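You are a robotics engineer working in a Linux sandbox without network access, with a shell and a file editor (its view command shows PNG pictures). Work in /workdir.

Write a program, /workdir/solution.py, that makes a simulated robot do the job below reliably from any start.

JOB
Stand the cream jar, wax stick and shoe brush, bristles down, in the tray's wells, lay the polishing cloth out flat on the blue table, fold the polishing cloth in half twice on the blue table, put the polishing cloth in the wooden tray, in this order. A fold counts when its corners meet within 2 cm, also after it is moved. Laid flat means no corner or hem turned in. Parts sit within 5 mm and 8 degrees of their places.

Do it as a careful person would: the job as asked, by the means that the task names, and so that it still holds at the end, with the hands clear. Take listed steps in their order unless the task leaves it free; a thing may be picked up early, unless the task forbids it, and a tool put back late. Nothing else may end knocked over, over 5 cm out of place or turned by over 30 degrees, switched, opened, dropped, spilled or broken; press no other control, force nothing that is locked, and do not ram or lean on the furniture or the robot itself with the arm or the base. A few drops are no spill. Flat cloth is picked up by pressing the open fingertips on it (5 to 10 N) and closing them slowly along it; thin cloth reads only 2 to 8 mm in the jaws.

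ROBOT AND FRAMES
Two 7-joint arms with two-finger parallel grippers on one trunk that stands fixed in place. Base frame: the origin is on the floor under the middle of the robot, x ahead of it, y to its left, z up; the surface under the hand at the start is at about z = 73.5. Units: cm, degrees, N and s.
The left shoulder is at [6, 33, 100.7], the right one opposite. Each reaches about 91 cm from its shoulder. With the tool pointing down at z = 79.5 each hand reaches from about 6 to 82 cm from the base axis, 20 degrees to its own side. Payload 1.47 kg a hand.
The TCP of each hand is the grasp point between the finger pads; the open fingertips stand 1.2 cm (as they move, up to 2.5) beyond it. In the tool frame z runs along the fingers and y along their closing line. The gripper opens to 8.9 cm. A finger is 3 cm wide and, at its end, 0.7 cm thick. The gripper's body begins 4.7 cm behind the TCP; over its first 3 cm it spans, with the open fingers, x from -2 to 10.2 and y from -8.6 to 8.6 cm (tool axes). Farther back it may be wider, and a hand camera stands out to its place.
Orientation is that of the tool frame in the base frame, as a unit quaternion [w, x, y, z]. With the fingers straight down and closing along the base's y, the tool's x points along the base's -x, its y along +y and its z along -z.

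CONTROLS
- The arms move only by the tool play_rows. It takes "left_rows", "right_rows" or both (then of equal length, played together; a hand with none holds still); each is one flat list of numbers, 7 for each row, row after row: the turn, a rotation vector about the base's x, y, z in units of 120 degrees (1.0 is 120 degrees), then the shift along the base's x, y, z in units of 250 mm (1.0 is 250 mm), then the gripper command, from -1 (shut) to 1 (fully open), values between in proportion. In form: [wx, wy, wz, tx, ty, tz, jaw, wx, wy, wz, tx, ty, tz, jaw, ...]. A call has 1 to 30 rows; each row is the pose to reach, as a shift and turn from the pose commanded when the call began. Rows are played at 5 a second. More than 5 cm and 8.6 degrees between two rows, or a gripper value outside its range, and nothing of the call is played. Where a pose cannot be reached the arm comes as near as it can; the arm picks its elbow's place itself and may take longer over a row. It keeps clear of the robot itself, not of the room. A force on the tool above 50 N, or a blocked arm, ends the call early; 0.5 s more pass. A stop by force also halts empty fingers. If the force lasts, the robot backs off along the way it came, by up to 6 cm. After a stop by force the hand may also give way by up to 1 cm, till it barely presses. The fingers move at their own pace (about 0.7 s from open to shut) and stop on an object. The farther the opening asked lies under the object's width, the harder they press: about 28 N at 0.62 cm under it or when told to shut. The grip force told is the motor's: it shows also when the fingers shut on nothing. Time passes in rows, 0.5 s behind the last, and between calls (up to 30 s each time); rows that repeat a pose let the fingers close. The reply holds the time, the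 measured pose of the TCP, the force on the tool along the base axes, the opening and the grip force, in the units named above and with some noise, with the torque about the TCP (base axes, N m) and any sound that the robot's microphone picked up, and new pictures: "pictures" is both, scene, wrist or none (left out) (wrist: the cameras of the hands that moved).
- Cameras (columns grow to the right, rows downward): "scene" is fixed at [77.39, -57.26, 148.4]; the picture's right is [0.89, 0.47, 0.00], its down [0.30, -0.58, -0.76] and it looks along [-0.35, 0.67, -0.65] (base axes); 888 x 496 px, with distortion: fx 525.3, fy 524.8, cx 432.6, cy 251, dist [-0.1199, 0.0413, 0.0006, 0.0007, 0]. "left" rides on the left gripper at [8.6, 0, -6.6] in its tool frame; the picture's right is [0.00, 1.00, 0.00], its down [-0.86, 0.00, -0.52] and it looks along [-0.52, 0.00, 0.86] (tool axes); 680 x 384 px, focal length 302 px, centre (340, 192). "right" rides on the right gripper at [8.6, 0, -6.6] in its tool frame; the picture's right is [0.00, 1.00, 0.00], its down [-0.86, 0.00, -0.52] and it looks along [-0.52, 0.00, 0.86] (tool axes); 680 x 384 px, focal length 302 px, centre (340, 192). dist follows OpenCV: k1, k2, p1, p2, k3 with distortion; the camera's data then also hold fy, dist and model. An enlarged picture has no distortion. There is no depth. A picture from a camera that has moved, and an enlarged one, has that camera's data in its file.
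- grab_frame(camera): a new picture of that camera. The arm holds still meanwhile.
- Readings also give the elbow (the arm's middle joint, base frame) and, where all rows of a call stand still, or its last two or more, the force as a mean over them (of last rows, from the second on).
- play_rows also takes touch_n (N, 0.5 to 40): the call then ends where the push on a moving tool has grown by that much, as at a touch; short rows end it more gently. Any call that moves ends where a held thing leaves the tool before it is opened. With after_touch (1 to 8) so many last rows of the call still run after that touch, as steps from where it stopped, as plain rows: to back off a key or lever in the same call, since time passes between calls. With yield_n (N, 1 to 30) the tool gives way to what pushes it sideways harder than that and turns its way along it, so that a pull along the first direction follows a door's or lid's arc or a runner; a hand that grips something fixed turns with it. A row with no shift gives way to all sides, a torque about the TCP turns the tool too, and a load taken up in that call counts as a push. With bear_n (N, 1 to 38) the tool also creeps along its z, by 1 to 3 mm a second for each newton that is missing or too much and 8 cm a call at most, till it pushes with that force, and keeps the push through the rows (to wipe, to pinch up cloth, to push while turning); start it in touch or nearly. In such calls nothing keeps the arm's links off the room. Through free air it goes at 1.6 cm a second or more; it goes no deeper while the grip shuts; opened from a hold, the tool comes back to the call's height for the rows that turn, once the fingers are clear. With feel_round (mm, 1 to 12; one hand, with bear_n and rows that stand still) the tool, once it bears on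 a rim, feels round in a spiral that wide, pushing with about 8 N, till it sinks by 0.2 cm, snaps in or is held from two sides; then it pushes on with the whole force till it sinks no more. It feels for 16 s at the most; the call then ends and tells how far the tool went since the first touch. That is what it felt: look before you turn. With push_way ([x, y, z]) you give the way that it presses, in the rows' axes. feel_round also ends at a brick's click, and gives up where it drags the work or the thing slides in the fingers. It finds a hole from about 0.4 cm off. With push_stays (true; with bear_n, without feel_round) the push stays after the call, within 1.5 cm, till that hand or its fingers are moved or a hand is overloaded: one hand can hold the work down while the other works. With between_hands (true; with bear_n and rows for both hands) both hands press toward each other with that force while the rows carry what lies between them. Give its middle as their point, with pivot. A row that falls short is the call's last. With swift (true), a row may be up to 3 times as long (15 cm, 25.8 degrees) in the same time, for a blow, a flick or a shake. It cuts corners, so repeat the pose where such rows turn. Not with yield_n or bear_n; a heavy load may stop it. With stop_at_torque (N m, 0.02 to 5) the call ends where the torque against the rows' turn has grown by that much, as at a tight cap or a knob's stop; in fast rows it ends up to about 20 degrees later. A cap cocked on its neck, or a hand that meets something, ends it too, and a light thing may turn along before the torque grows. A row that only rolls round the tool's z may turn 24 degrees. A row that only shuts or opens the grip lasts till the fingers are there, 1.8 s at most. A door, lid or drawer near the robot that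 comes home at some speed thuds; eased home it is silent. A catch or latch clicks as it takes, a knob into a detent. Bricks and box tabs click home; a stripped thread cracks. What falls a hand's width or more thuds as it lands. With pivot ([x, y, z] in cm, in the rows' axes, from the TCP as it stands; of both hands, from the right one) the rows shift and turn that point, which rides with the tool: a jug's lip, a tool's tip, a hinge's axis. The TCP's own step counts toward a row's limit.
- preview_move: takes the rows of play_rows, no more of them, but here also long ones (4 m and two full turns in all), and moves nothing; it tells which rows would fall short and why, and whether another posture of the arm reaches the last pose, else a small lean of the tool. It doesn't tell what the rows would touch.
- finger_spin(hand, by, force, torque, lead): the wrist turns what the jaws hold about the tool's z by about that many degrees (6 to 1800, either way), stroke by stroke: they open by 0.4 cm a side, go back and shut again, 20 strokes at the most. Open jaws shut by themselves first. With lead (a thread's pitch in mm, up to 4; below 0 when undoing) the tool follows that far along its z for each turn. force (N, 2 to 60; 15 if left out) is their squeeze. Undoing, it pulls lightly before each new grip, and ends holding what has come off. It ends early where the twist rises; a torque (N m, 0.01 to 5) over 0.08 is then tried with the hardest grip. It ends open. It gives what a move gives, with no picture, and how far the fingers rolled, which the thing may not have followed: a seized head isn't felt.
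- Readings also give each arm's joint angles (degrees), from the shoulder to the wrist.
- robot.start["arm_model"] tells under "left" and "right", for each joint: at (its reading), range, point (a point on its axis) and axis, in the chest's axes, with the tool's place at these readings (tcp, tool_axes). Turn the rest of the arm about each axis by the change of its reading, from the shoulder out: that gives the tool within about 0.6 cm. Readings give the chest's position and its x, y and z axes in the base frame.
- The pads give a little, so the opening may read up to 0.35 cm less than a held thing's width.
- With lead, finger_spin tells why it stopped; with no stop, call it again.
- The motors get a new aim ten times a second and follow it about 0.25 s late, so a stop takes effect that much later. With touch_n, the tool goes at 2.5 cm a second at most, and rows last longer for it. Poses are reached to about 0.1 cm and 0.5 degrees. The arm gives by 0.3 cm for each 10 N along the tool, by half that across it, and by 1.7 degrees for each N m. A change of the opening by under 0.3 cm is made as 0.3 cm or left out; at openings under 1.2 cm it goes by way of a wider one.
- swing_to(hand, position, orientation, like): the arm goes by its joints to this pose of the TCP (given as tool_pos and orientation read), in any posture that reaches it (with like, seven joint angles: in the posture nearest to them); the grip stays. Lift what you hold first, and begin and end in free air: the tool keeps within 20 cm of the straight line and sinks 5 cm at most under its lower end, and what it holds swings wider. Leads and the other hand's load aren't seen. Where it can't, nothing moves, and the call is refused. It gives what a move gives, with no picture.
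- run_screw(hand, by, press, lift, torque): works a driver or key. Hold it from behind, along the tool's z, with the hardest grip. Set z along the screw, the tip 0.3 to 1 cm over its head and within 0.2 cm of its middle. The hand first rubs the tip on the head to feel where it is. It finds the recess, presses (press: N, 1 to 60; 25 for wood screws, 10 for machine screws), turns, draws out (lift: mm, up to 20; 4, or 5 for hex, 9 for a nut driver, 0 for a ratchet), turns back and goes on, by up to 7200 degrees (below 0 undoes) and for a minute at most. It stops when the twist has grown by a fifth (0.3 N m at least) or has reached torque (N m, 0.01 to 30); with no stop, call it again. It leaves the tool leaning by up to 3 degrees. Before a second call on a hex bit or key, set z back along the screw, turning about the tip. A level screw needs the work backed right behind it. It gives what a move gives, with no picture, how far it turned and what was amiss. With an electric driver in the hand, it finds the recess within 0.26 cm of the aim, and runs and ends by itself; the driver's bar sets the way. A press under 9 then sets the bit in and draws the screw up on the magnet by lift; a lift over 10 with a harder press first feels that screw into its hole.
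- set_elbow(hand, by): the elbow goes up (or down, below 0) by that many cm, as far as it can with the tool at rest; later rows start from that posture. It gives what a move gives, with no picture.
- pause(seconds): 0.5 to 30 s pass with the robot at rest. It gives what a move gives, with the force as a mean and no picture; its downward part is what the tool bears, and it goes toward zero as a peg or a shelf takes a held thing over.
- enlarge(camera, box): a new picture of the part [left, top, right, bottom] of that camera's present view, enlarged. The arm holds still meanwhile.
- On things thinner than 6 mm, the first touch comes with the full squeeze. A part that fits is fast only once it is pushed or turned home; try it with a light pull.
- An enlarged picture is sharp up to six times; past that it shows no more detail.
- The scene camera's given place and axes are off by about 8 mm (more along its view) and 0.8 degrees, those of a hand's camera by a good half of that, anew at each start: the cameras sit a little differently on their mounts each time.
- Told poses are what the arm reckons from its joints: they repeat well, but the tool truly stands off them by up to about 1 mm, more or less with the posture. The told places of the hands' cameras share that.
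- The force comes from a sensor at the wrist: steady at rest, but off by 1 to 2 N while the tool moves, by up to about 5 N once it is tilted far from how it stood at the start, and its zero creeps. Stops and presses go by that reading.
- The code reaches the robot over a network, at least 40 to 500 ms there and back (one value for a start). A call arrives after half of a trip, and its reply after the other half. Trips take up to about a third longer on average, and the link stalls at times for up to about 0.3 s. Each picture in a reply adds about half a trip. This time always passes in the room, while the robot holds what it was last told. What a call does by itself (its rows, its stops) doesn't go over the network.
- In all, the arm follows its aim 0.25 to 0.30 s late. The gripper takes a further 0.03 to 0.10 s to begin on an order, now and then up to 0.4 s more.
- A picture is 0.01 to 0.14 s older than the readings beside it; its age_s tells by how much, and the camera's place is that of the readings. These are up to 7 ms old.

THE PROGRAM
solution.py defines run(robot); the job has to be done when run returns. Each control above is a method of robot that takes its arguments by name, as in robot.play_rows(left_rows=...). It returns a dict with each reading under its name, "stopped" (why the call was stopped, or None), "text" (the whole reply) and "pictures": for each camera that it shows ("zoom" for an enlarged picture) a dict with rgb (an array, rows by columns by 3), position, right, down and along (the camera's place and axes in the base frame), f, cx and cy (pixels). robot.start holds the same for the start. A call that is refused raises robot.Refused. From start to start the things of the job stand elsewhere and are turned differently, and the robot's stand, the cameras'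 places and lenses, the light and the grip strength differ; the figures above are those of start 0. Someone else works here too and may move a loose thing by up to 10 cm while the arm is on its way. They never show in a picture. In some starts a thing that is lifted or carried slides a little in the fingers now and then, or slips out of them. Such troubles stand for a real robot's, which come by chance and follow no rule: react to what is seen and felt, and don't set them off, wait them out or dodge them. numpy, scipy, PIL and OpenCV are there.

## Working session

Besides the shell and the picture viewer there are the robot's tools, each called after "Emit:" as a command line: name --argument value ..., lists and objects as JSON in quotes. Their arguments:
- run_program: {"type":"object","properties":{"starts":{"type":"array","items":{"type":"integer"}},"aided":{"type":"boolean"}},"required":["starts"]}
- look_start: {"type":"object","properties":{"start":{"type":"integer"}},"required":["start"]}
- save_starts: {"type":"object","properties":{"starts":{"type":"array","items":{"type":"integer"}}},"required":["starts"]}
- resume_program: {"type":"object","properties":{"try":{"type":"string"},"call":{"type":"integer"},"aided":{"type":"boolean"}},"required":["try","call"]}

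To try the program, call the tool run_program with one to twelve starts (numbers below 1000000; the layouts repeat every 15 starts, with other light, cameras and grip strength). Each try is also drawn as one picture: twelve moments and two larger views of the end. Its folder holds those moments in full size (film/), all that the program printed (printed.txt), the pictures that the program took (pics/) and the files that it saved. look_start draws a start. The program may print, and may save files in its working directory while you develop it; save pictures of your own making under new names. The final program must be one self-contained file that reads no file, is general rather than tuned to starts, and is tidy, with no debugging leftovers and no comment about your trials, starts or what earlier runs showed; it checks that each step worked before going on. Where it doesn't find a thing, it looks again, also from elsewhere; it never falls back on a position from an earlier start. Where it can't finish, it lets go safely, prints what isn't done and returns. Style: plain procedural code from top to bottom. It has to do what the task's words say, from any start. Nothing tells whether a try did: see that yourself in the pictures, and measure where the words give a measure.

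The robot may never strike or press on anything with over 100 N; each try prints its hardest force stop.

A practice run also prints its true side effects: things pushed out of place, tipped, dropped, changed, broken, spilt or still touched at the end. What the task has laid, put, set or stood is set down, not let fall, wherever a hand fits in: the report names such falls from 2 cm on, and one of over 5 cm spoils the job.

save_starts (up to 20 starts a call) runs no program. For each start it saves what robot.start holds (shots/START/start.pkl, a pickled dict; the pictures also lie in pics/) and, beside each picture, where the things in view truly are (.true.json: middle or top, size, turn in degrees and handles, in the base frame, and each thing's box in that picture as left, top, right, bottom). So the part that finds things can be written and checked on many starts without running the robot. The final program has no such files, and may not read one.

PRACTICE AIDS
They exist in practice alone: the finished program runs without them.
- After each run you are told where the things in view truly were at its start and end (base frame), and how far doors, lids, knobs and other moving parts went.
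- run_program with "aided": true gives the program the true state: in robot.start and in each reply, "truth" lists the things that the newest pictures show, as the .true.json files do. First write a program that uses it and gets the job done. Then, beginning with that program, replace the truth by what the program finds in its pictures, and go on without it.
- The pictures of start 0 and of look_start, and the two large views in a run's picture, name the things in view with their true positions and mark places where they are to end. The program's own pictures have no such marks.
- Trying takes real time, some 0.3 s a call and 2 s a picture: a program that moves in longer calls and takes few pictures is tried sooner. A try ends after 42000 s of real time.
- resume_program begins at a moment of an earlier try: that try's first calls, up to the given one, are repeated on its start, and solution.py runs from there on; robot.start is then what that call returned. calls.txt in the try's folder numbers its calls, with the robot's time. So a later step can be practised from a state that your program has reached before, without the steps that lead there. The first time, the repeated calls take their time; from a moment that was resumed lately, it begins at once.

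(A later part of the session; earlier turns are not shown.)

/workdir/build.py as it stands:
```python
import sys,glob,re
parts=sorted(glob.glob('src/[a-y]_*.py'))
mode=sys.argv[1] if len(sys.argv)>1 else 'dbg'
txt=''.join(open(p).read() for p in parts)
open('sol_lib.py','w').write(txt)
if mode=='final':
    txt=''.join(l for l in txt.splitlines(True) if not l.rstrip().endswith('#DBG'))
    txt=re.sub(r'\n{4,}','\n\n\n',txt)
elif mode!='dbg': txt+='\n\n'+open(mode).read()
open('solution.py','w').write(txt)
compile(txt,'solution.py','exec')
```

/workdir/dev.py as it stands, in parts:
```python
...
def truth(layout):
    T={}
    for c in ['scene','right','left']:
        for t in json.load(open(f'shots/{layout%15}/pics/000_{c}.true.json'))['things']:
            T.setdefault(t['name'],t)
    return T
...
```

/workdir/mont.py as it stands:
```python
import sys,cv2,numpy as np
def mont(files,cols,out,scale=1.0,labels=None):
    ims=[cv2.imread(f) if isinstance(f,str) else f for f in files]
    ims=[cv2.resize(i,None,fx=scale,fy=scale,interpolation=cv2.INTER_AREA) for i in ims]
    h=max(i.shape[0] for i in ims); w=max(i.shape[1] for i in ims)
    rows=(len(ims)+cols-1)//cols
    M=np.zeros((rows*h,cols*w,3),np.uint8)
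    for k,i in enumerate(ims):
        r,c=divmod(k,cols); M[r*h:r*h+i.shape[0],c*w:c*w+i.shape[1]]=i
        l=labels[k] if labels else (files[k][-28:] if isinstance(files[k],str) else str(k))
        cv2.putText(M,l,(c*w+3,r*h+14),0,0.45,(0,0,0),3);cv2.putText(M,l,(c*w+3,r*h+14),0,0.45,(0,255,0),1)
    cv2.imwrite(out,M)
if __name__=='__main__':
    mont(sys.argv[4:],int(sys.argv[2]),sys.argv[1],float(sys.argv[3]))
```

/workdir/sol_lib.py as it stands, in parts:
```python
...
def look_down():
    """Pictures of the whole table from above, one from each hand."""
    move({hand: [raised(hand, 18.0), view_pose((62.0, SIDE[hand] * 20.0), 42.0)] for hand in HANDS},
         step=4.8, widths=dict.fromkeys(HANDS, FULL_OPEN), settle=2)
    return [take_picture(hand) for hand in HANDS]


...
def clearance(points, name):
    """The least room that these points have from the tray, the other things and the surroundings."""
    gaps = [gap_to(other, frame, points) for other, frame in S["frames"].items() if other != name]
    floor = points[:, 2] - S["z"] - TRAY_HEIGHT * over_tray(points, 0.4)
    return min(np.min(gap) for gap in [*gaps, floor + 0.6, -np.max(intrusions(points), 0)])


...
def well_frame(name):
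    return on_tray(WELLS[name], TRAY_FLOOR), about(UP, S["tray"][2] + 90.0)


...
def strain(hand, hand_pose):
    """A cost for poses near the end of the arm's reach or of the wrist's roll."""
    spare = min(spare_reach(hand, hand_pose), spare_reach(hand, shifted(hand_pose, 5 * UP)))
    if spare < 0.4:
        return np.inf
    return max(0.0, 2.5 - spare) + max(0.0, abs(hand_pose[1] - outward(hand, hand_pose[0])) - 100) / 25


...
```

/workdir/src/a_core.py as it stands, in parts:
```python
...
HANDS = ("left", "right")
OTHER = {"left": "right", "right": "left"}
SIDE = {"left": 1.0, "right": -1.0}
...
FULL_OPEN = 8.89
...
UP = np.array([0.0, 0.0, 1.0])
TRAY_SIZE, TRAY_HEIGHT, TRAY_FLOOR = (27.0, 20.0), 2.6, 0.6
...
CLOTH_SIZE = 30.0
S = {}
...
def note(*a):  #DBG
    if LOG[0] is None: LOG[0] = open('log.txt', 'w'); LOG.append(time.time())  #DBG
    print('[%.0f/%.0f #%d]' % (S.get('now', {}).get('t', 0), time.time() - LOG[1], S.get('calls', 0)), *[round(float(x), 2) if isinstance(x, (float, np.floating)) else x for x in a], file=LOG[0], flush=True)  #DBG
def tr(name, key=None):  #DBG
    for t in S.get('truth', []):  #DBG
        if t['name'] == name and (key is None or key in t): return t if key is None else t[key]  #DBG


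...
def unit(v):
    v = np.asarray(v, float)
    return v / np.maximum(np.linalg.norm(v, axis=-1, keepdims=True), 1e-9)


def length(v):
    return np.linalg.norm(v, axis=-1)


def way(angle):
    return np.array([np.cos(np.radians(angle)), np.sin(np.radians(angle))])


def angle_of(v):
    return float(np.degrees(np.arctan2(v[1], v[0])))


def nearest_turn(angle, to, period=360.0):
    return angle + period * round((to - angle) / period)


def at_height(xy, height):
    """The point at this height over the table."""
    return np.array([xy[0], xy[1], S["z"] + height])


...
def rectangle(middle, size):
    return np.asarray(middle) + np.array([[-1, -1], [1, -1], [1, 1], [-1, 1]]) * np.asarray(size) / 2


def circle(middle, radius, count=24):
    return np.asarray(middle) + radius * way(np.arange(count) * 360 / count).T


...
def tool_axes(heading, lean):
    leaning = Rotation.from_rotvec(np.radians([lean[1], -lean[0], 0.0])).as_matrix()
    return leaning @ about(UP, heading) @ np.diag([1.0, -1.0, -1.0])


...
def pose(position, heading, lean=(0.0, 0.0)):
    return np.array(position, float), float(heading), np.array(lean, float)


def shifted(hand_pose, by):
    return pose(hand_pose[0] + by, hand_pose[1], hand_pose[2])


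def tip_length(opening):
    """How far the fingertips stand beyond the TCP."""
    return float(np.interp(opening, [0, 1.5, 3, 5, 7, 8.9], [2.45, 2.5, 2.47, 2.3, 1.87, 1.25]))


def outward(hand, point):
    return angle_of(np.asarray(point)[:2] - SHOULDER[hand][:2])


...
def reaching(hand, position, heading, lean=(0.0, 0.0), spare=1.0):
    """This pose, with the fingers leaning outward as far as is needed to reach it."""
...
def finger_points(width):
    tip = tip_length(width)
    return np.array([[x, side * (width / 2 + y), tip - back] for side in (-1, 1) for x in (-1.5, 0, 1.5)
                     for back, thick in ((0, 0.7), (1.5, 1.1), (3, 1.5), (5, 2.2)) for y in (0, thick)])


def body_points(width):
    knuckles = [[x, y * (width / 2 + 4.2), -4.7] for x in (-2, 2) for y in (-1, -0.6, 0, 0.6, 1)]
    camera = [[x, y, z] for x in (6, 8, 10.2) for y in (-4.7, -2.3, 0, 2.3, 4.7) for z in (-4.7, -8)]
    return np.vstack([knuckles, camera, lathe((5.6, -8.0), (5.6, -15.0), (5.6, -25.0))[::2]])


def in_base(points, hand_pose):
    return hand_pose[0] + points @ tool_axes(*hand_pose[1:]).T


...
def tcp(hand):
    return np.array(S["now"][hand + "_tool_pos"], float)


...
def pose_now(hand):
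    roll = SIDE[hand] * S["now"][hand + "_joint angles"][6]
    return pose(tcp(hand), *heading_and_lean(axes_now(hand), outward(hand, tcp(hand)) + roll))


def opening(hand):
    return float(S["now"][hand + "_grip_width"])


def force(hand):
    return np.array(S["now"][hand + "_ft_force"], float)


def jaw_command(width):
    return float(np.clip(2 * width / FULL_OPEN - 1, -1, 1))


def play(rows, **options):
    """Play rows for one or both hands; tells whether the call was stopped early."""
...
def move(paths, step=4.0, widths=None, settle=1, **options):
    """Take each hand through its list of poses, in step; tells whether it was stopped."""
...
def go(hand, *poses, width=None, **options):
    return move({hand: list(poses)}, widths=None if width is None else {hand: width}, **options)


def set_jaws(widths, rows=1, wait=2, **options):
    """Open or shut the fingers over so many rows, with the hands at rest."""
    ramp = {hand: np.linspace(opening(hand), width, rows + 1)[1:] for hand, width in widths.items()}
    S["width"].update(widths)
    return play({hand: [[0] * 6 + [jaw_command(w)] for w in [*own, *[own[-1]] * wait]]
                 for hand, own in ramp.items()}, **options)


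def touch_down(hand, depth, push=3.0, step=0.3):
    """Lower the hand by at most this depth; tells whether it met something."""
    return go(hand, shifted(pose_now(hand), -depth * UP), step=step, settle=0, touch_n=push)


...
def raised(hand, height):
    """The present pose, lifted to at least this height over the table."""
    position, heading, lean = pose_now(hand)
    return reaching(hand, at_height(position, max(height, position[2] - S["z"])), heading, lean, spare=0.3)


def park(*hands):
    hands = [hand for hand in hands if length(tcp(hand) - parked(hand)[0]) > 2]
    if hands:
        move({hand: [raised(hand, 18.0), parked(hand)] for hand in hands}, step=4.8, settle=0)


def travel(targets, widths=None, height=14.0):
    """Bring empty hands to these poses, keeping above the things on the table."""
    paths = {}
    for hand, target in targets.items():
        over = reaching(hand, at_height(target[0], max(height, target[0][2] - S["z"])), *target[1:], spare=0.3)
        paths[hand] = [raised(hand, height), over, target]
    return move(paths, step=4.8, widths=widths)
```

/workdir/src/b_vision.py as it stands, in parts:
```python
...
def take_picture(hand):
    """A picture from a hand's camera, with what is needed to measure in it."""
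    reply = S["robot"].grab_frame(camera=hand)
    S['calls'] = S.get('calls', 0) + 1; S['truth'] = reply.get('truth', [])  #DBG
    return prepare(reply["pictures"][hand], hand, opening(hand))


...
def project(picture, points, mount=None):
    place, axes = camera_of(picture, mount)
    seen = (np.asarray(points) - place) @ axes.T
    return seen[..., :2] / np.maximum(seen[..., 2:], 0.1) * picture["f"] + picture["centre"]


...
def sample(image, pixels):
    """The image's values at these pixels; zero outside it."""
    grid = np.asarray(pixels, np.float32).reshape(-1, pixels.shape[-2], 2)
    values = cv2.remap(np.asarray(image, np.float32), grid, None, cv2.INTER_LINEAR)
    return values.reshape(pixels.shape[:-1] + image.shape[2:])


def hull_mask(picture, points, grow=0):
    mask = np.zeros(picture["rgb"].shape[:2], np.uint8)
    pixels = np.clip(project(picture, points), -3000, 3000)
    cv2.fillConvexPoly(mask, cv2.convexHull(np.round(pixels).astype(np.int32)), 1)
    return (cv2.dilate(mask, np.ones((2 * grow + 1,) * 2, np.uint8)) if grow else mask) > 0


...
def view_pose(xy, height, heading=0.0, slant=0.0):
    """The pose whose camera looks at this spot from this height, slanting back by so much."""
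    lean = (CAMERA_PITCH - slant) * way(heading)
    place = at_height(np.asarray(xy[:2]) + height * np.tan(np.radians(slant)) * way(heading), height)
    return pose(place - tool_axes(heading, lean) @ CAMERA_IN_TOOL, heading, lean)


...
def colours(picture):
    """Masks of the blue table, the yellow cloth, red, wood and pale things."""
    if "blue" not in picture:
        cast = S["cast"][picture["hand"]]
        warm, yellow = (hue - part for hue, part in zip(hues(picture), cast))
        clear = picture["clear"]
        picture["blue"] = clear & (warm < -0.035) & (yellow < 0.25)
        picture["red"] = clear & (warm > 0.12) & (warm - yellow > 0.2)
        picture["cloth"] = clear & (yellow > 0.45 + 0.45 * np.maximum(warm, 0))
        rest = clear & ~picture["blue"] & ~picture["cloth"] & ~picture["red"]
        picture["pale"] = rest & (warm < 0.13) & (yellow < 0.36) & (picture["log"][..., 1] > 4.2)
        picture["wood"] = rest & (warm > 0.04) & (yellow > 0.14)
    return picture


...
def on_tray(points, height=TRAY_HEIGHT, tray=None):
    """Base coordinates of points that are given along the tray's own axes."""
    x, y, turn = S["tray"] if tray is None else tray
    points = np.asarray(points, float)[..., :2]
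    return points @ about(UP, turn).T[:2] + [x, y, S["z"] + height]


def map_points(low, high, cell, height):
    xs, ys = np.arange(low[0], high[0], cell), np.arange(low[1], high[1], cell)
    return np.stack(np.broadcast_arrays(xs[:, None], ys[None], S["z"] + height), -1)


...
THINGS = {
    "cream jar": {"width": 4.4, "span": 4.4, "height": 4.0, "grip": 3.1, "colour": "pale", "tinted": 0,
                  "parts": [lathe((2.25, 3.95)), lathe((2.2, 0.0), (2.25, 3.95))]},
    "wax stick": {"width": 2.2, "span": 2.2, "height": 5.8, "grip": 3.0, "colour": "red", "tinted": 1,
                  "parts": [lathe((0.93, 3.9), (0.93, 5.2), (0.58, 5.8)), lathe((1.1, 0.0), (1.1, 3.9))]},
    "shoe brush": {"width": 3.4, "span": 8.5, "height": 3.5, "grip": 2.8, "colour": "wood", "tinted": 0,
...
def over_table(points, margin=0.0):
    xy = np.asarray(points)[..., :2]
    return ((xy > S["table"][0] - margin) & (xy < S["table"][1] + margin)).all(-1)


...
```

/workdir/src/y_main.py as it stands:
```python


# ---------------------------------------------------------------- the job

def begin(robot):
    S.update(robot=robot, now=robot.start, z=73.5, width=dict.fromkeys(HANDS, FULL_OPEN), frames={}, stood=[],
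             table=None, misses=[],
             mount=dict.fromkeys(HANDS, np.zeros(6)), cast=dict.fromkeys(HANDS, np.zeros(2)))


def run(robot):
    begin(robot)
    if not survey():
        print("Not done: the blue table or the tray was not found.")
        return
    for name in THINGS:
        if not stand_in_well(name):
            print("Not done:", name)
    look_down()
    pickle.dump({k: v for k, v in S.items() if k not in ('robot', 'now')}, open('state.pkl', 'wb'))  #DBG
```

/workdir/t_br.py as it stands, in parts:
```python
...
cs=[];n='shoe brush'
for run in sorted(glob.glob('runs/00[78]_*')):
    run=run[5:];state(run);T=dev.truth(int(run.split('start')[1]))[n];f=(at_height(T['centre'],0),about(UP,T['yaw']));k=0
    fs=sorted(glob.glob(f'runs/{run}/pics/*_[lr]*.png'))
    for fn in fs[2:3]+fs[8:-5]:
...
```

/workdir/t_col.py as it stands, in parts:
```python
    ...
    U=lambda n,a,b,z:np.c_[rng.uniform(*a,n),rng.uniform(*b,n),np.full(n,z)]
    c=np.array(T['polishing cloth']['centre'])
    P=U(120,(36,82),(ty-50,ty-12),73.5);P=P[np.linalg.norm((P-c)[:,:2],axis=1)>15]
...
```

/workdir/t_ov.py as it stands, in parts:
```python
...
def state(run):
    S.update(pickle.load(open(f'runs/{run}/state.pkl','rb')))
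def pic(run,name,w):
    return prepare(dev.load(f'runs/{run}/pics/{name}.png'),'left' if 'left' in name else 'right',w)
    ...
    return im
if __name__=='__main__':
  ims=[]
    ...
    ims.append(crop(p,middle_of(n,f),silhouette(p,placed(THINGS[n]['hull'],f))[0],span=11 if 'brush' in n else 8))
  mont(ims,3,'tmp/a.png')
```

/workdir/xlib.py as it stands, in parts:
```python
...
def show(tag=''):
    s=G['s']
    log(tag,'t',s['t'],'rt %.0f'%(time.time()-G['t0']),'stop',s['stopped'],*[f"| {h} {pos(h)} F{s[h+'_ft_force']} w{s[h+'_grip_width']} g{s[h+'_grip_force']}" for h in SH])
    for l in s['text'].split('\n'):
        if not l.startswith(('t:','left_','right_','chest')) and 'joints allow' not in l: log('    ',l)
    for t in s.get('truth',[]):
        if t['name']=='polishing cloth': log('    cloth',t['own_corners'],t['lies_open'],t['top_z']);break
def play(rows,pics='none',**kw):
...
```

```bash
cd /workdir; cat > src/d_cloth.py <<'EOF'


# ---------------------------------------------------------------- seeing the cloth

def cloth_outline(pictures, height=0.2):
    """The outline of the cloth on the table, anticlockwise, with a point every 0.2 cm; or None."""
    grid = map_points(S["table"][0] - 4, S["table"][1] + 4, 0.1, height)
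    inside, seen = True, False
    for picture in pictures:
        pixels = project(picture, grid)
        shown = sample(picture["clear"], pixels) > 0.99
        inside = inside & (~shown | (sample(colours(picture)["cloth"], pixels) > 0.5))
        seen = seen | shown
    mask = cv2.morphologyEx((inside & seen).astype(np.uint8), cv2.MORPH_OPEN, np.ones((3, 3), np.uint8))
    contours = cv2.findContours(mask, cv2.RETR_EXTERNAL, cv2.CHAIN_APPROX_NONE)[0]
    contour = max(contours, key=cv2.contourArea, default=None)
    if contour is None or cv2.contourArea(contour) < 3000:
        return None
    points = ndimage.gaussian_filter1d(grid[contour[:, 0, 1], contour[:, 0, 0], :2], 1.5, axis=0, mode="wrap")
    points = points if area(points) > 0 else points[::-1]
    run = np.append(0, np.cumsum(length(np.roll(points, -1, 0) - points)))
    return np.stack([np.interp(np.arange(0, run[-1], 0.2), run[:-1], own, period=run[-1]) for own in points.T], 1)


def cross(a, b):
    return a[..., 0] * b[..., 1] - a[..., 1] * b[..., 0]


def area(polygon):
    return cross(polygon, np.roll(polygon, -1, 0)).sum() / 2


def straight_run(points):
    """How far these outline points go on nearly straight, in cm."""
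    for count in range(10, min(len(points), 170), 3):
        aside = cross(points[3:count] - points[3], unit(points[count] - points[3]))
        if np.abs(aside).max() > 0.15 + 0.008 * count:
            break
    return 0.2 * count


def outline_corners(line):
    """The outline's jutting points, each with its tip, the ways of its two legs and how like a corner it is."""
    before, after = unit(np.roll(line, 10, 0) - line), unit(np.roll(line, -10, 0) - line)
    bend = 180 - np.degrees(np.arctan2(cross(after, before), (after * before).sum(1))) % 360
    corners = []
    for index in np.flatnonzero((bend == ndimage.maximum_filter1d(bend, 17, mode="wrap")) & (bend > 30)):
        ahead = np.roll(line, -index, 0)
        sides = ahead, np.roll(ahead[::-1], 1, 0)
        legs = [unit(side[12:18].mean(0) - side[3:9].mean(0)) for side in sides]
        angle = np.degrees(np.arctan2(cross(*legs), legs[0] @ legs[1])) % 360
        starts = [side[3:9].mean(0) for side in sides]
        tip = starts[0] + legs[0] * cross(starts[1] - starts[0], legs[1]) / max(cross(*legs), 0.2)
        runs = [straight_run(side) for side in sides]
        likeness = (np.exp(-((angle - 88) / 22) ** 2) * np.exp(-(length(tip - line[index]) / 0.7) ** 2)
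                    * np.prod(np.clip(np.array(runs) / 8, 0, 1) ** 0.5))
        corners.append({"index": index, "tip": tip if length(tip - line[index]) < 1 else line[index], "legs": legs,
                        "angle": angle, "runs": runs, "likeness": likeness})
    return corners
EOF
python3 build.py; cat > t_cl.py <<'EOF'
from t_ov import *
import glob,sys,re
def draw(P,line,corners=(),true=None,centre=None,span=44,size=400,marks=()):
    c=np.array(centre if centre is not None else (line.min(0)+line.max(0))/2);k=size/span
    g=map_points(c-span/2,c+span/2-1e-6,1/k,0.2)[::-1,::-1]
    im=sample(P[0]['rgb'],project(P[0],g))[:,:,::-1].astype('u1').copy()
    px=lambda p:tuple(np.round([(c[1]+span/2-p[1])*k-1,(c[0]+span/2-p[0])*k-1]).astype(int))
    if line is not None: cv2.polylines(im,[np.array([px(p) for p in line])],True,(0,0,255),1)
    for q in corners:
        cv2.circle(im,px(q['tip']),3,(255,0,0),-1);cv2.putText(im,'%.0f:%.1f'%(q['angle'],q['likeness']),px(q['tip']),0,0.4,(255,255,255),1)
    for i,t in enumerate(true or []): cv2.circle(im,px(t),6,(0,200,0) if t[2]<74.3 else (255,0,255),1)
    for m in marks: cv2.drawMarker(im,px(m),(0,0,0),0,10,2)
    return im
if __name__=='__main__':
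  ims=[];lab=[]
  for run in sorted(glob.glob('runs/00[78]_*'))[:12]:
    run=run[5:];state(run);T=dev.truth(int(run.split('start')[1]))
    fs=sorted(glob.glob(f'runs/{run}/pics/*_[lr]*.png'))[-2:][::-1];P=[pic(run,f.split('/')[-1][:-4],8.89) for f in fs]
    line=cloth_outline(P);ims.append(draw(P,line,outline_corners(line),T['polishing cloth']['own_corners'],span=34,size=380));lab.append(run)
  mont(ims,4,'tmp/a.png',1,lab)
EOF
python3 t_cl.py
```

```text
(no output)
```

View /workdir/tmp/a.png

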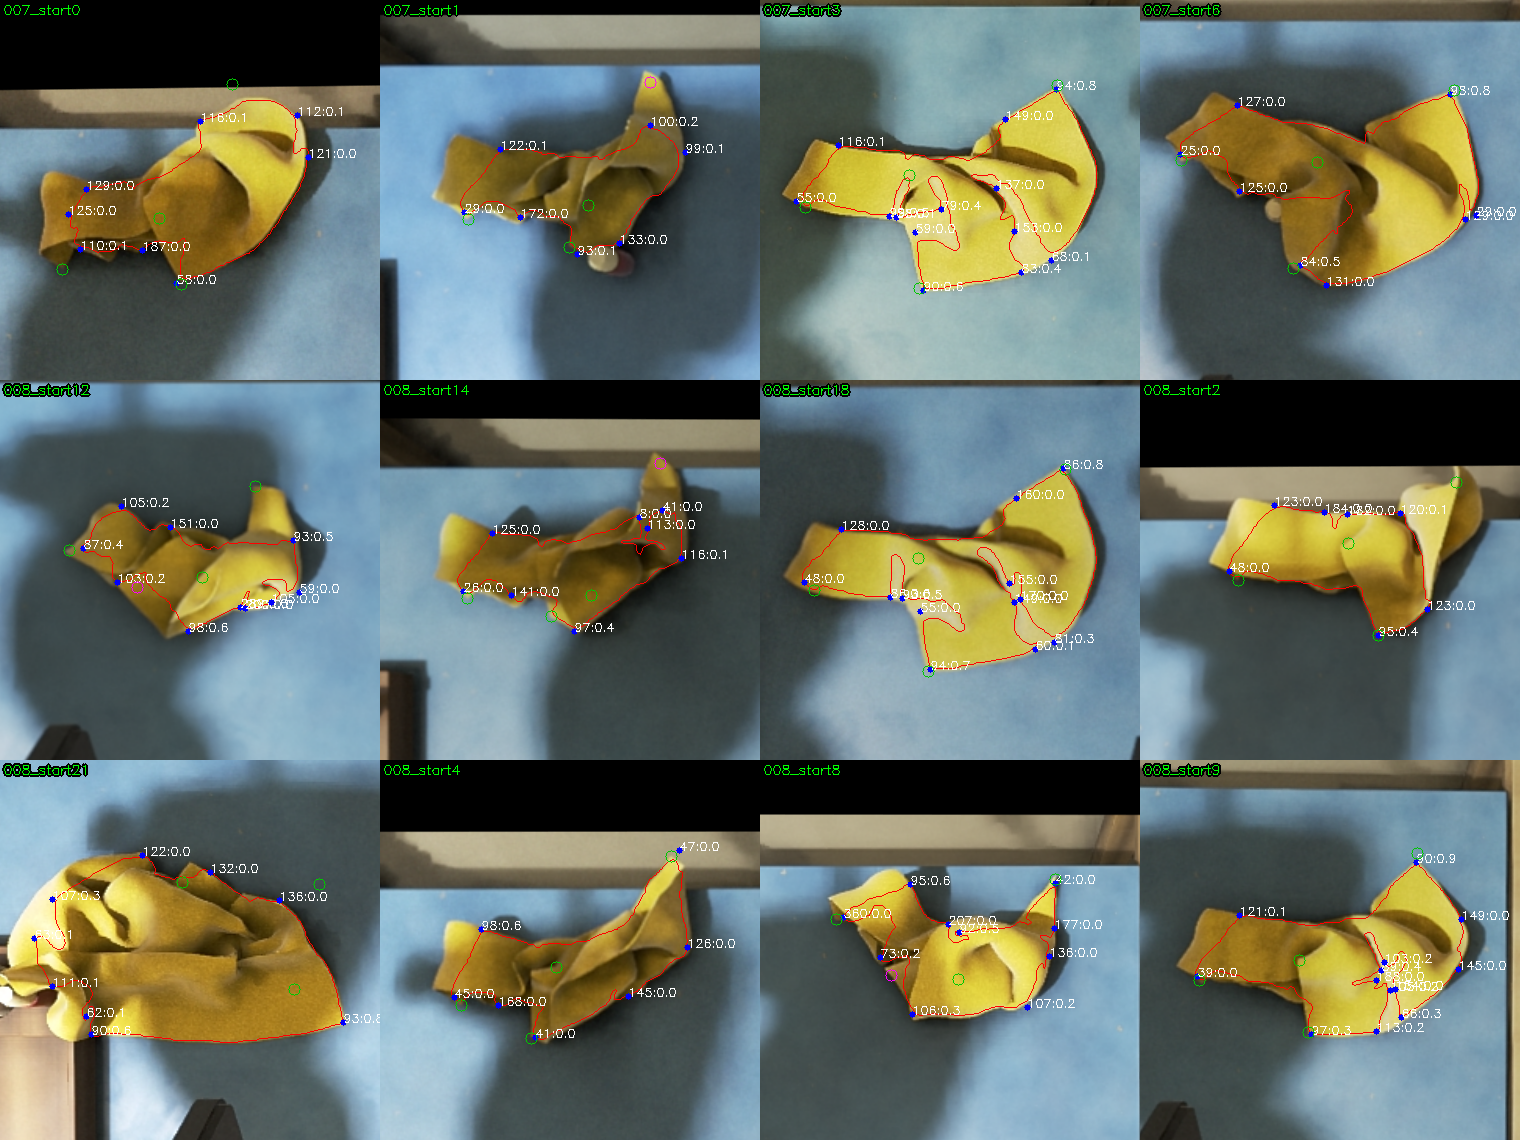

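```bash
cd /workdir; python3 - <<'EOF'
p='src/b_vision.py';s=open(p).read()
s=s.replace('''        rest = clear &''','''        picture["not blue"] = clear & (yellow > 0.24)
        rest = clear &''')
open(p,'w').write(s)
p='src/d_cloth.py';s=open(p).read()
s=s.replace('''        inside = inside & (~shown | (sample(colours(picture)["cloth"], pixels) > 0.5))
''','''        plain = over_table(grid, -1.5) & (sample(tray_mask(picture), pixels) < 0.01)
        cloth = np.where(plain, sample(colours(picture)["not blue"], pixels), sample(picture["cloth"], pixels))
        inside = inside & (~shown | (cloth > 0.5))
''')
s=s.replace('''def cloth_outline(''','''def tray_mask(picture):
    corners = rectangle((0, 0), np.array(TRAY_SIZE) + 1.0)
    return hull_mask(picture, np.vstack([on_tray(corners, 0.0), on_tray(corners, 6.5)]))


def cloth_outline(''')
open(p,'w').write(s)
EOF
cat > src/e_spread.py <<'EOF'


# ---------------------------------------------------------------- handling the cloth

PINCH_WIDTH = 3.5


def lane():
    """The y of the middle of the free table beside the tray."""
    (_, right), (_, left) = S["table"]
    sides = on_tray(rectangle((0, 0), TRAY_SIZE))[:, 1]
    return (right + sides.min()) / 2 if sides.min() - right > left - sides.max() else (left + sides.max()) / 2


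def look_at_cloth(middle=None):
    """Pictures from both hands, looking down on the free part of the table."""
    middle = np.array([57.0, lane()] if middle is None else middle)
    views = {hand: reaching(hand, *view_pose(middle + [-5.0, SIDE[hand] * 13.0], 40.0)) for hand in HANDS}
    move({hand: [raised(hand, 12.0), views[hand]] for hand in HANDS}, step=4.8,
         widths=dict.fromkeys(HANDS, FULL_OPEN), settle=2)
    pictures = [take_picture(hand) for hand in HANDS]
    note('LOOK', cloth_truth())  #DBG
    return pictures
def cloth_truth():  #DBG
    t = tr('polishing cloth')  #DBG
    return (t['own_corners'], t['lies_open'], t['top_z']) if t else None  #DBG
def snap(tag):  #DBG
    S['truth'] = S['robot'].grab_frame(camera='scene').get('truth', []); note('snap', tag, cloth_truth(), *[(tcp(h), opening(h), force(h)) for h in HANDS])  #DBG
def dump(tag, **k):  #DBG
    pickle.dump({'S': {k: v for k, v in S.items() if k not in ('robot', 'now')}, **{a: [{x: y for x, y in p.items() if x in ('hand', 'width', 'rgb', 'f', 'centre', 'told_place', 'told_axes')} for p in b] if a == 'pictures' else b for a, b in k.items()}}, open('d%03d_%s.pkl' % (S['calls'], tag), 'wb'))  #DBG


def depth_inside(line, point):
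    return cv2.pointPolygonTest(line.astype(np.float32), (float(point[0]), float(point[1])), True)


def pinch_pose(spot, heading, pitch=0.0, width=PINCH_WIDTH):
    """The pose at which the fingertips rest on the table at this spot."""
    lean = pitch * way(heading)
    axes = tool_axes(heading, lean)
    return pose(at_height(spot, 0.0) - tip_length(width) * axes[:, 2] - np.sign(axes[2, 0]) * -1.2 * axes[:, 0]
                * (abs(pitch) > 1), heading, lean)


def pinch_spot(line, corner, heading, width=PINCH_WIDTH):
    """The spot nearest to an outline's corner where both fingertips rest on the cloth, or None."""
    across = (width / 2 + 0.35) * way(heading + 90)
    inward = angle_of(corner["legs"][0]) + corner["angle"] / 2
    for distance in np.arange(1.5, 5.6, 0.25):
        for aside in (0, -15, 15, -30, 30):
            spot = corner["tip"] + distance * way(inward + aside)
            if min(depth_inside(line, spot + across), depth_inside(line, spot - across)) >= 0.9:
                return spot
    return None


def hand_points(hand_pose, width=PINCH_WIDTH):
    return in_base(np.vstack([finger_points(width), body_points(width)]), hand_pose)


def pinch_options(hand, line, corner):
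    """Ways for this hand to pinch the cloth at an outline's corner, each with its cost."""
    options = []
    for heading in angle_of(corner["legs"][0]) + np.arange(0, 360, 45):
        heading = nearest_turn(heading, outward(hand, corner["tip"]))
        spot = pinch_spot(line, corner, heading)
        if spot is None or not over_table(spot, -2.5):
            continue
        for pitch in sorted(range(-20, 21, 5), key=abs):
            hand_pose = pinch_pose(spot, heading, pitch)
            cost = strain(hand, hand_pose) + abs(pitch) / 6 + length(spot - corner["tip"]) / 2
            if cost < np.inf and clearance(hand_points(hand_pose), None) > 0.4:
                options.append((cost, hand_pose))
                break
    return sorted(options, key=lambda option: option[0])


def pinch(grasps, width=PINCH_WIDTH, clear_height=7.0, push=7.0):
    """Press the open fingertips on the cloth and close them slowly; tells whether all hands hold it."""
    travel({hand: reaching(hand, *shifted(own, clear_height * UP), spare=0.3) for hand, own in grasps.items()},
           dict.fromkeys(grasps, width))
    move({hand: [shifted(own, 2.0 * UP)] for hand, own in grasps.items()}, step=0.5, settle=0, touch_n=6.0)
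    for hand, own in grasps.items():
        go(hand, shifted(own, -0.5 * UP), step=0.25, settle=0, touch_n=3.0)
    note('touched', *[(tcp(h) - grasps[h][0], force(h)) for h in grasps])  #DBG
    widths = [width, width, *np.linspace(width, 0.0, 9)[1:], 0.0, 0.0]
    play({hand: [[0, 0, 0, 0, 0, (tip_length(w) - tip_length(width) - 0.03 * push) / 25, jaw_command(w)]
                 for w in widths] for hand in grasps})
    S["width"].update(dict.fromkeys(grasps, 0.0))
    note('closed', *[(opening(h), S['now'][h + '_grip_force'], force(h)) for h in grasps])  #DBG
    move({hand: [shifted(pose_now(hand), 1.5 * UP)] for hand in grasps}, step=0.75)
    note('lifted', *[(opening(h), S['now'][h + '_grip_force'], force(h)) for h in grasps], cloth_truth())  #DBG
    return all(holds_cloth(hand) for hand in grasps)


def holds_cloth(hand):
    return opening(hand) > 0.08


def release(hands, width=PINCH_WIDTH + 0.5):
    """Set the pinched cloth down, open the fingers and lift them off it."""
    for hand in hands:
        touch_down(hand, tcp(hand)[2] - S["z"] - tip_length(0.0) + 0.3, push=2.0, step=0.25)
    move({hand: [shifted(pose_now(hand), 0.2 * UP)] for hand in hands}, settle=0)
    set_jaws(dict.fromkeys(hands, width), rows=4, wait=1)
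    move({hand: [raised(hand, 8.0)] for hand in hands}, step=2.0, settle=0)


def pair_poses(middle, height, gap, headings):
    """Poses of both hands, side by side at this gap, with the fingertips at this height."""
    return {hand: reaching(hand, at_height(np.array(middle) + [0.0, SIDE[hand] * gap / 2], height + tip_length(0.0)),
                           headings[hand], spare=0.5) for hand in HANDS}


def hang_and_lay():
    """Lift the cloth by both pinches, draw it taut and lay it out over the table's near edge."""
    between = (tcp("left") - tcp("right"))[:2]
    gap, turn = length(between), 90.0 - angle_of(between)
    headings = {hand: float(np.clip(pose_now(hand)[1] + turn, -100, 100)) for hand in HANDS}
    near, y = S["table"][0][0], lane()
    middle = (tcp("left") + tcp("right"))[:2] / 2
    lifted = {hand: reaching(hand, tcp(hand) + [min(0.0, 60.0 - middle[0]) / 2, 0.0, 14.0], *pose_now(hand)[1:]) for hand in HANDS}
    high = pair_poses((near + 8.0, y), 33.0, gap, headings)
    front = pair_poses((near - 6.0, y), 33.0, gap, headings)
    move({hand: [lifted[hand], high[hand], front[hand]] for hand in HANDS}, step=3.0)
    snap('hung')  #DBG
    if gap < 40:
        move({hand: [own] for hand, own in pair_poses((near - 6.0, y), 33.0, 40.0, headings).items()},
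             step=0.2, settle=0, touch_n=2.5)
    snap('taut')  #DBG
    gap = length(tcp("left") - tcp("right")) - 0.5
    path = [pair_poses((x, y), height, gap, headings)
            for x, height in ((near - 6.0, 14.0), (near + 6.0, 9.0), (near + 26.0, 4.0), (near + 33.0, 1.0))]
    move({hand: [own[hand] for own in path] for hand in HANDS}, step=2.5)
    snap('laid')  #DBG
    release(HANDS)
    return gap


def lift_and_lay(hand):
    """Lift the cloth by one pinch till it hangs free and draw it out along the table."""
    near, y = S["table"][0][0], lane()
    heading = float(np.clip(pose_now(hand)[1], -90, 90))
    lifted = reaching(hand, tcp(hand) + [min(0.0, 60.0 - tcp(hand)[0]) / 2, 0.0, 14.0], *pose_now(hand)[1:])
    path = [reaching(hand, at_height((x, y), height + tip_length(0.0)), heading, spare=0.5)
            for x, height in ((near + 10.0, 38.0), (near - 6.0, 38.0), (near - 6.0, 14.0), (near + 6.0, 9.0),
                              (near + 30.0, 4.0), (near + 38.0, 1.5))]
    go(hand, lifted, *path, step=3.0)
    release([hand])


def choose_pinches(line):
    """The pinches that promise to open the cloth most: two if the hands can reach them, else one."""
    corners = sorted(outline_corners(line), key=lambda corner: -corner["likeness"] + corner["angle"] / 500)[:7]
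    for corner in corners:
        corner["options"] = {hand: pinch_options(hand, line, corner) for hand in HANDS}
        corner["worth"] = 6 * corner["likeness"] + (150 - corner["angle"]) / 40
    best = (-np.inf, None)
    for corner, hand in product(corners, HANDS):
        for cost, hand_pose in corner["options"][hand][:1]:
            best = max(best, (corner["worth"] - cost - 8, {hand: hand_pose}), key=lambda choice: choice[0])
    for a, b in product(corners, corners):
        between = a["tip"] - b["tip"]
        span = length(between)
        if span < 12 or between[1] < -0.3 * span:
            continue
        edge = any(min(a["runs"][k], b["runs"][1 - k]) > 15 and a["legs"][k] @ between < -0.9 * span for k in (0, 1))
        worth = a["worth"] + b["worth"] + 6 * (edge and 26 < span < 31.5) - 2 * max(0.0, span - 32)
        for (left_cost, left), (right_cost, right) in product(a["options"]["left"], b["options"]["right"]):
            turn = 90 - angle_of(between)
            score = worth - left_cost - right_cost - abs(turn) / 60 - (abs(left[1] + turn) + abs(right[1] + turn)) / 150
            if score > best[0] and length(hand_points(left)[:, None] - hand_points(right)).min() > 4.0:
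                best = (score, {"left": left, "right": right})
    note('choose', best)  #DBG
    return best[1]


def square_corners(line):
    """The cloth's four corners if it lies out flat, else None."""
    corners = [corner for corner in outline_corners(line) if corner["angle"] < 125]
    if len(corners) != 4:
        return None
    tips = np.array([corner["tip"] for corner in corners])
    sides = length(tips - np.roll(tips, 1, 0))
    note('square', sides, area(line), [round(c['angle']) for c in corners])  #DBG
    return tips if sides.min() > CLOTH_SIZE - 1.3 and area(line) > 0.955 * CLOTH_SIZE ** 2 else None


def spread_cloth():
    """Hang and lay the cloth till it lies flat; gives its corners, or None."""
    middle = (66.0, lane())
    for _ in range(5):
        pictures = look_at_cloth(middle)
        middle = None
        line = cloth_outline(pictures)
        if line is None:
            continue
        corners = square_corners(line)
        grasps = None if corners is not None else choose_pinches(line)
        dump('spread', pictures=pictures, line=line, grasps=grasps, truth=cloth_truth())  #DBG
        if corners is not None:
            return corners
        if grasps is None:
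            continue
        park(*[hand for hand in HANDS if hand not in grasps])
        pinch(grasps)
        holding = [hand for hand in grasps if holds_cloth(hand)]
        if len(holding) == 2:
            hang_and_lay()
        elif holding:
            park(OTHER[holding[0]])
            lift_and_lay(holding[0])
    return None
EOF
python3 - <<'EOF'
p='/workdir/src/y_main.py';s=open(p).read()
s=s.replace("    look_down()\n","    pickle.dump({k: v for k, v in S.items() if k not in ('robot', 'now')}, open('state.pkl', 'wb'))  #DBG\n    print(spread_cloth())\n")
open(p,'w').write(s)
EOF
python3 build.py; cat > t_ch.py <<'EOF'
from t_cl import *
ims=[];lab=[];L.note=lambda *a:None
for run in sorted(glob.glob('runs/00[78]_*'))[:12]:
    run=run[5:];state(run);T=dev.truth(int(run.split('start')[1]));S['frames']={n:well_frame(n) for n in THINGS}
    fs=sorted(glob.glob(f'runs/{run}/pics/*_[lr]*.png'))[-2:][::-1];P=[pic(run,f.split('/')[-1][:-4],8.89) for f in fs]
    t=time.time();line=cloth_outline(P);g=choose_pinches(line);print(run,{h:(round(p[1]),round(length(p[2]))) for h,p in g.items()} if g else None,round(time.time()-t,1))
    ims.append(draw(P,line,outline_corners(line),T['polishing cloth']['own_corners'],span=34,size=300,marks=[in_base(np.array([0,s*2.1,2.45]),p) for p in (g or {}).values() for s in (-1,1)]));lab.append(run)
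mont(ims,4,'tmp/a.png',1,lab)
print(pinch_pose((60,0),0,10),in_base(np.array([[-1.2,0,2.45],[1.2,0,2.45]]),pinch_pose((60,0),0,10)))
EOF
python3 t_ch.py
```

```text
007_start0 {'right': (17, 0)} 0.2
007_start1 {'right': (53, 0)} 0.2
007_start3 {'left': (94, 15), 'right': (31, 0)} 0.2
007_start6 {'left': (-31, 10), 'right': (17, 0)} 0.2
008_start12 {'left': (-12, 5), 'right': (-83, 0)} 0.2
008_start14 {'left': (-15, 5)} 0.2
008_start18 {'left': (4, 10), 'right': (32, 0)} 0.1
008_start2 {'right': (18, 10)} 0.2
008_start21 {'left': (-6, 0), 'right': (-33, 0)} 0.3
008_start4 {'right': (23, 0)} 0.2
008_start8 {'right': (-46, 0)} 0.2
008_start9 {'left': (9, 20), 'right': (-49, 0)} 0.2
(array([60.76,  0.  , 76.06]), 0.0, array([10.,  0.])) [[60.    0.   73.44]
 [62.37  0.   73.86]]
```

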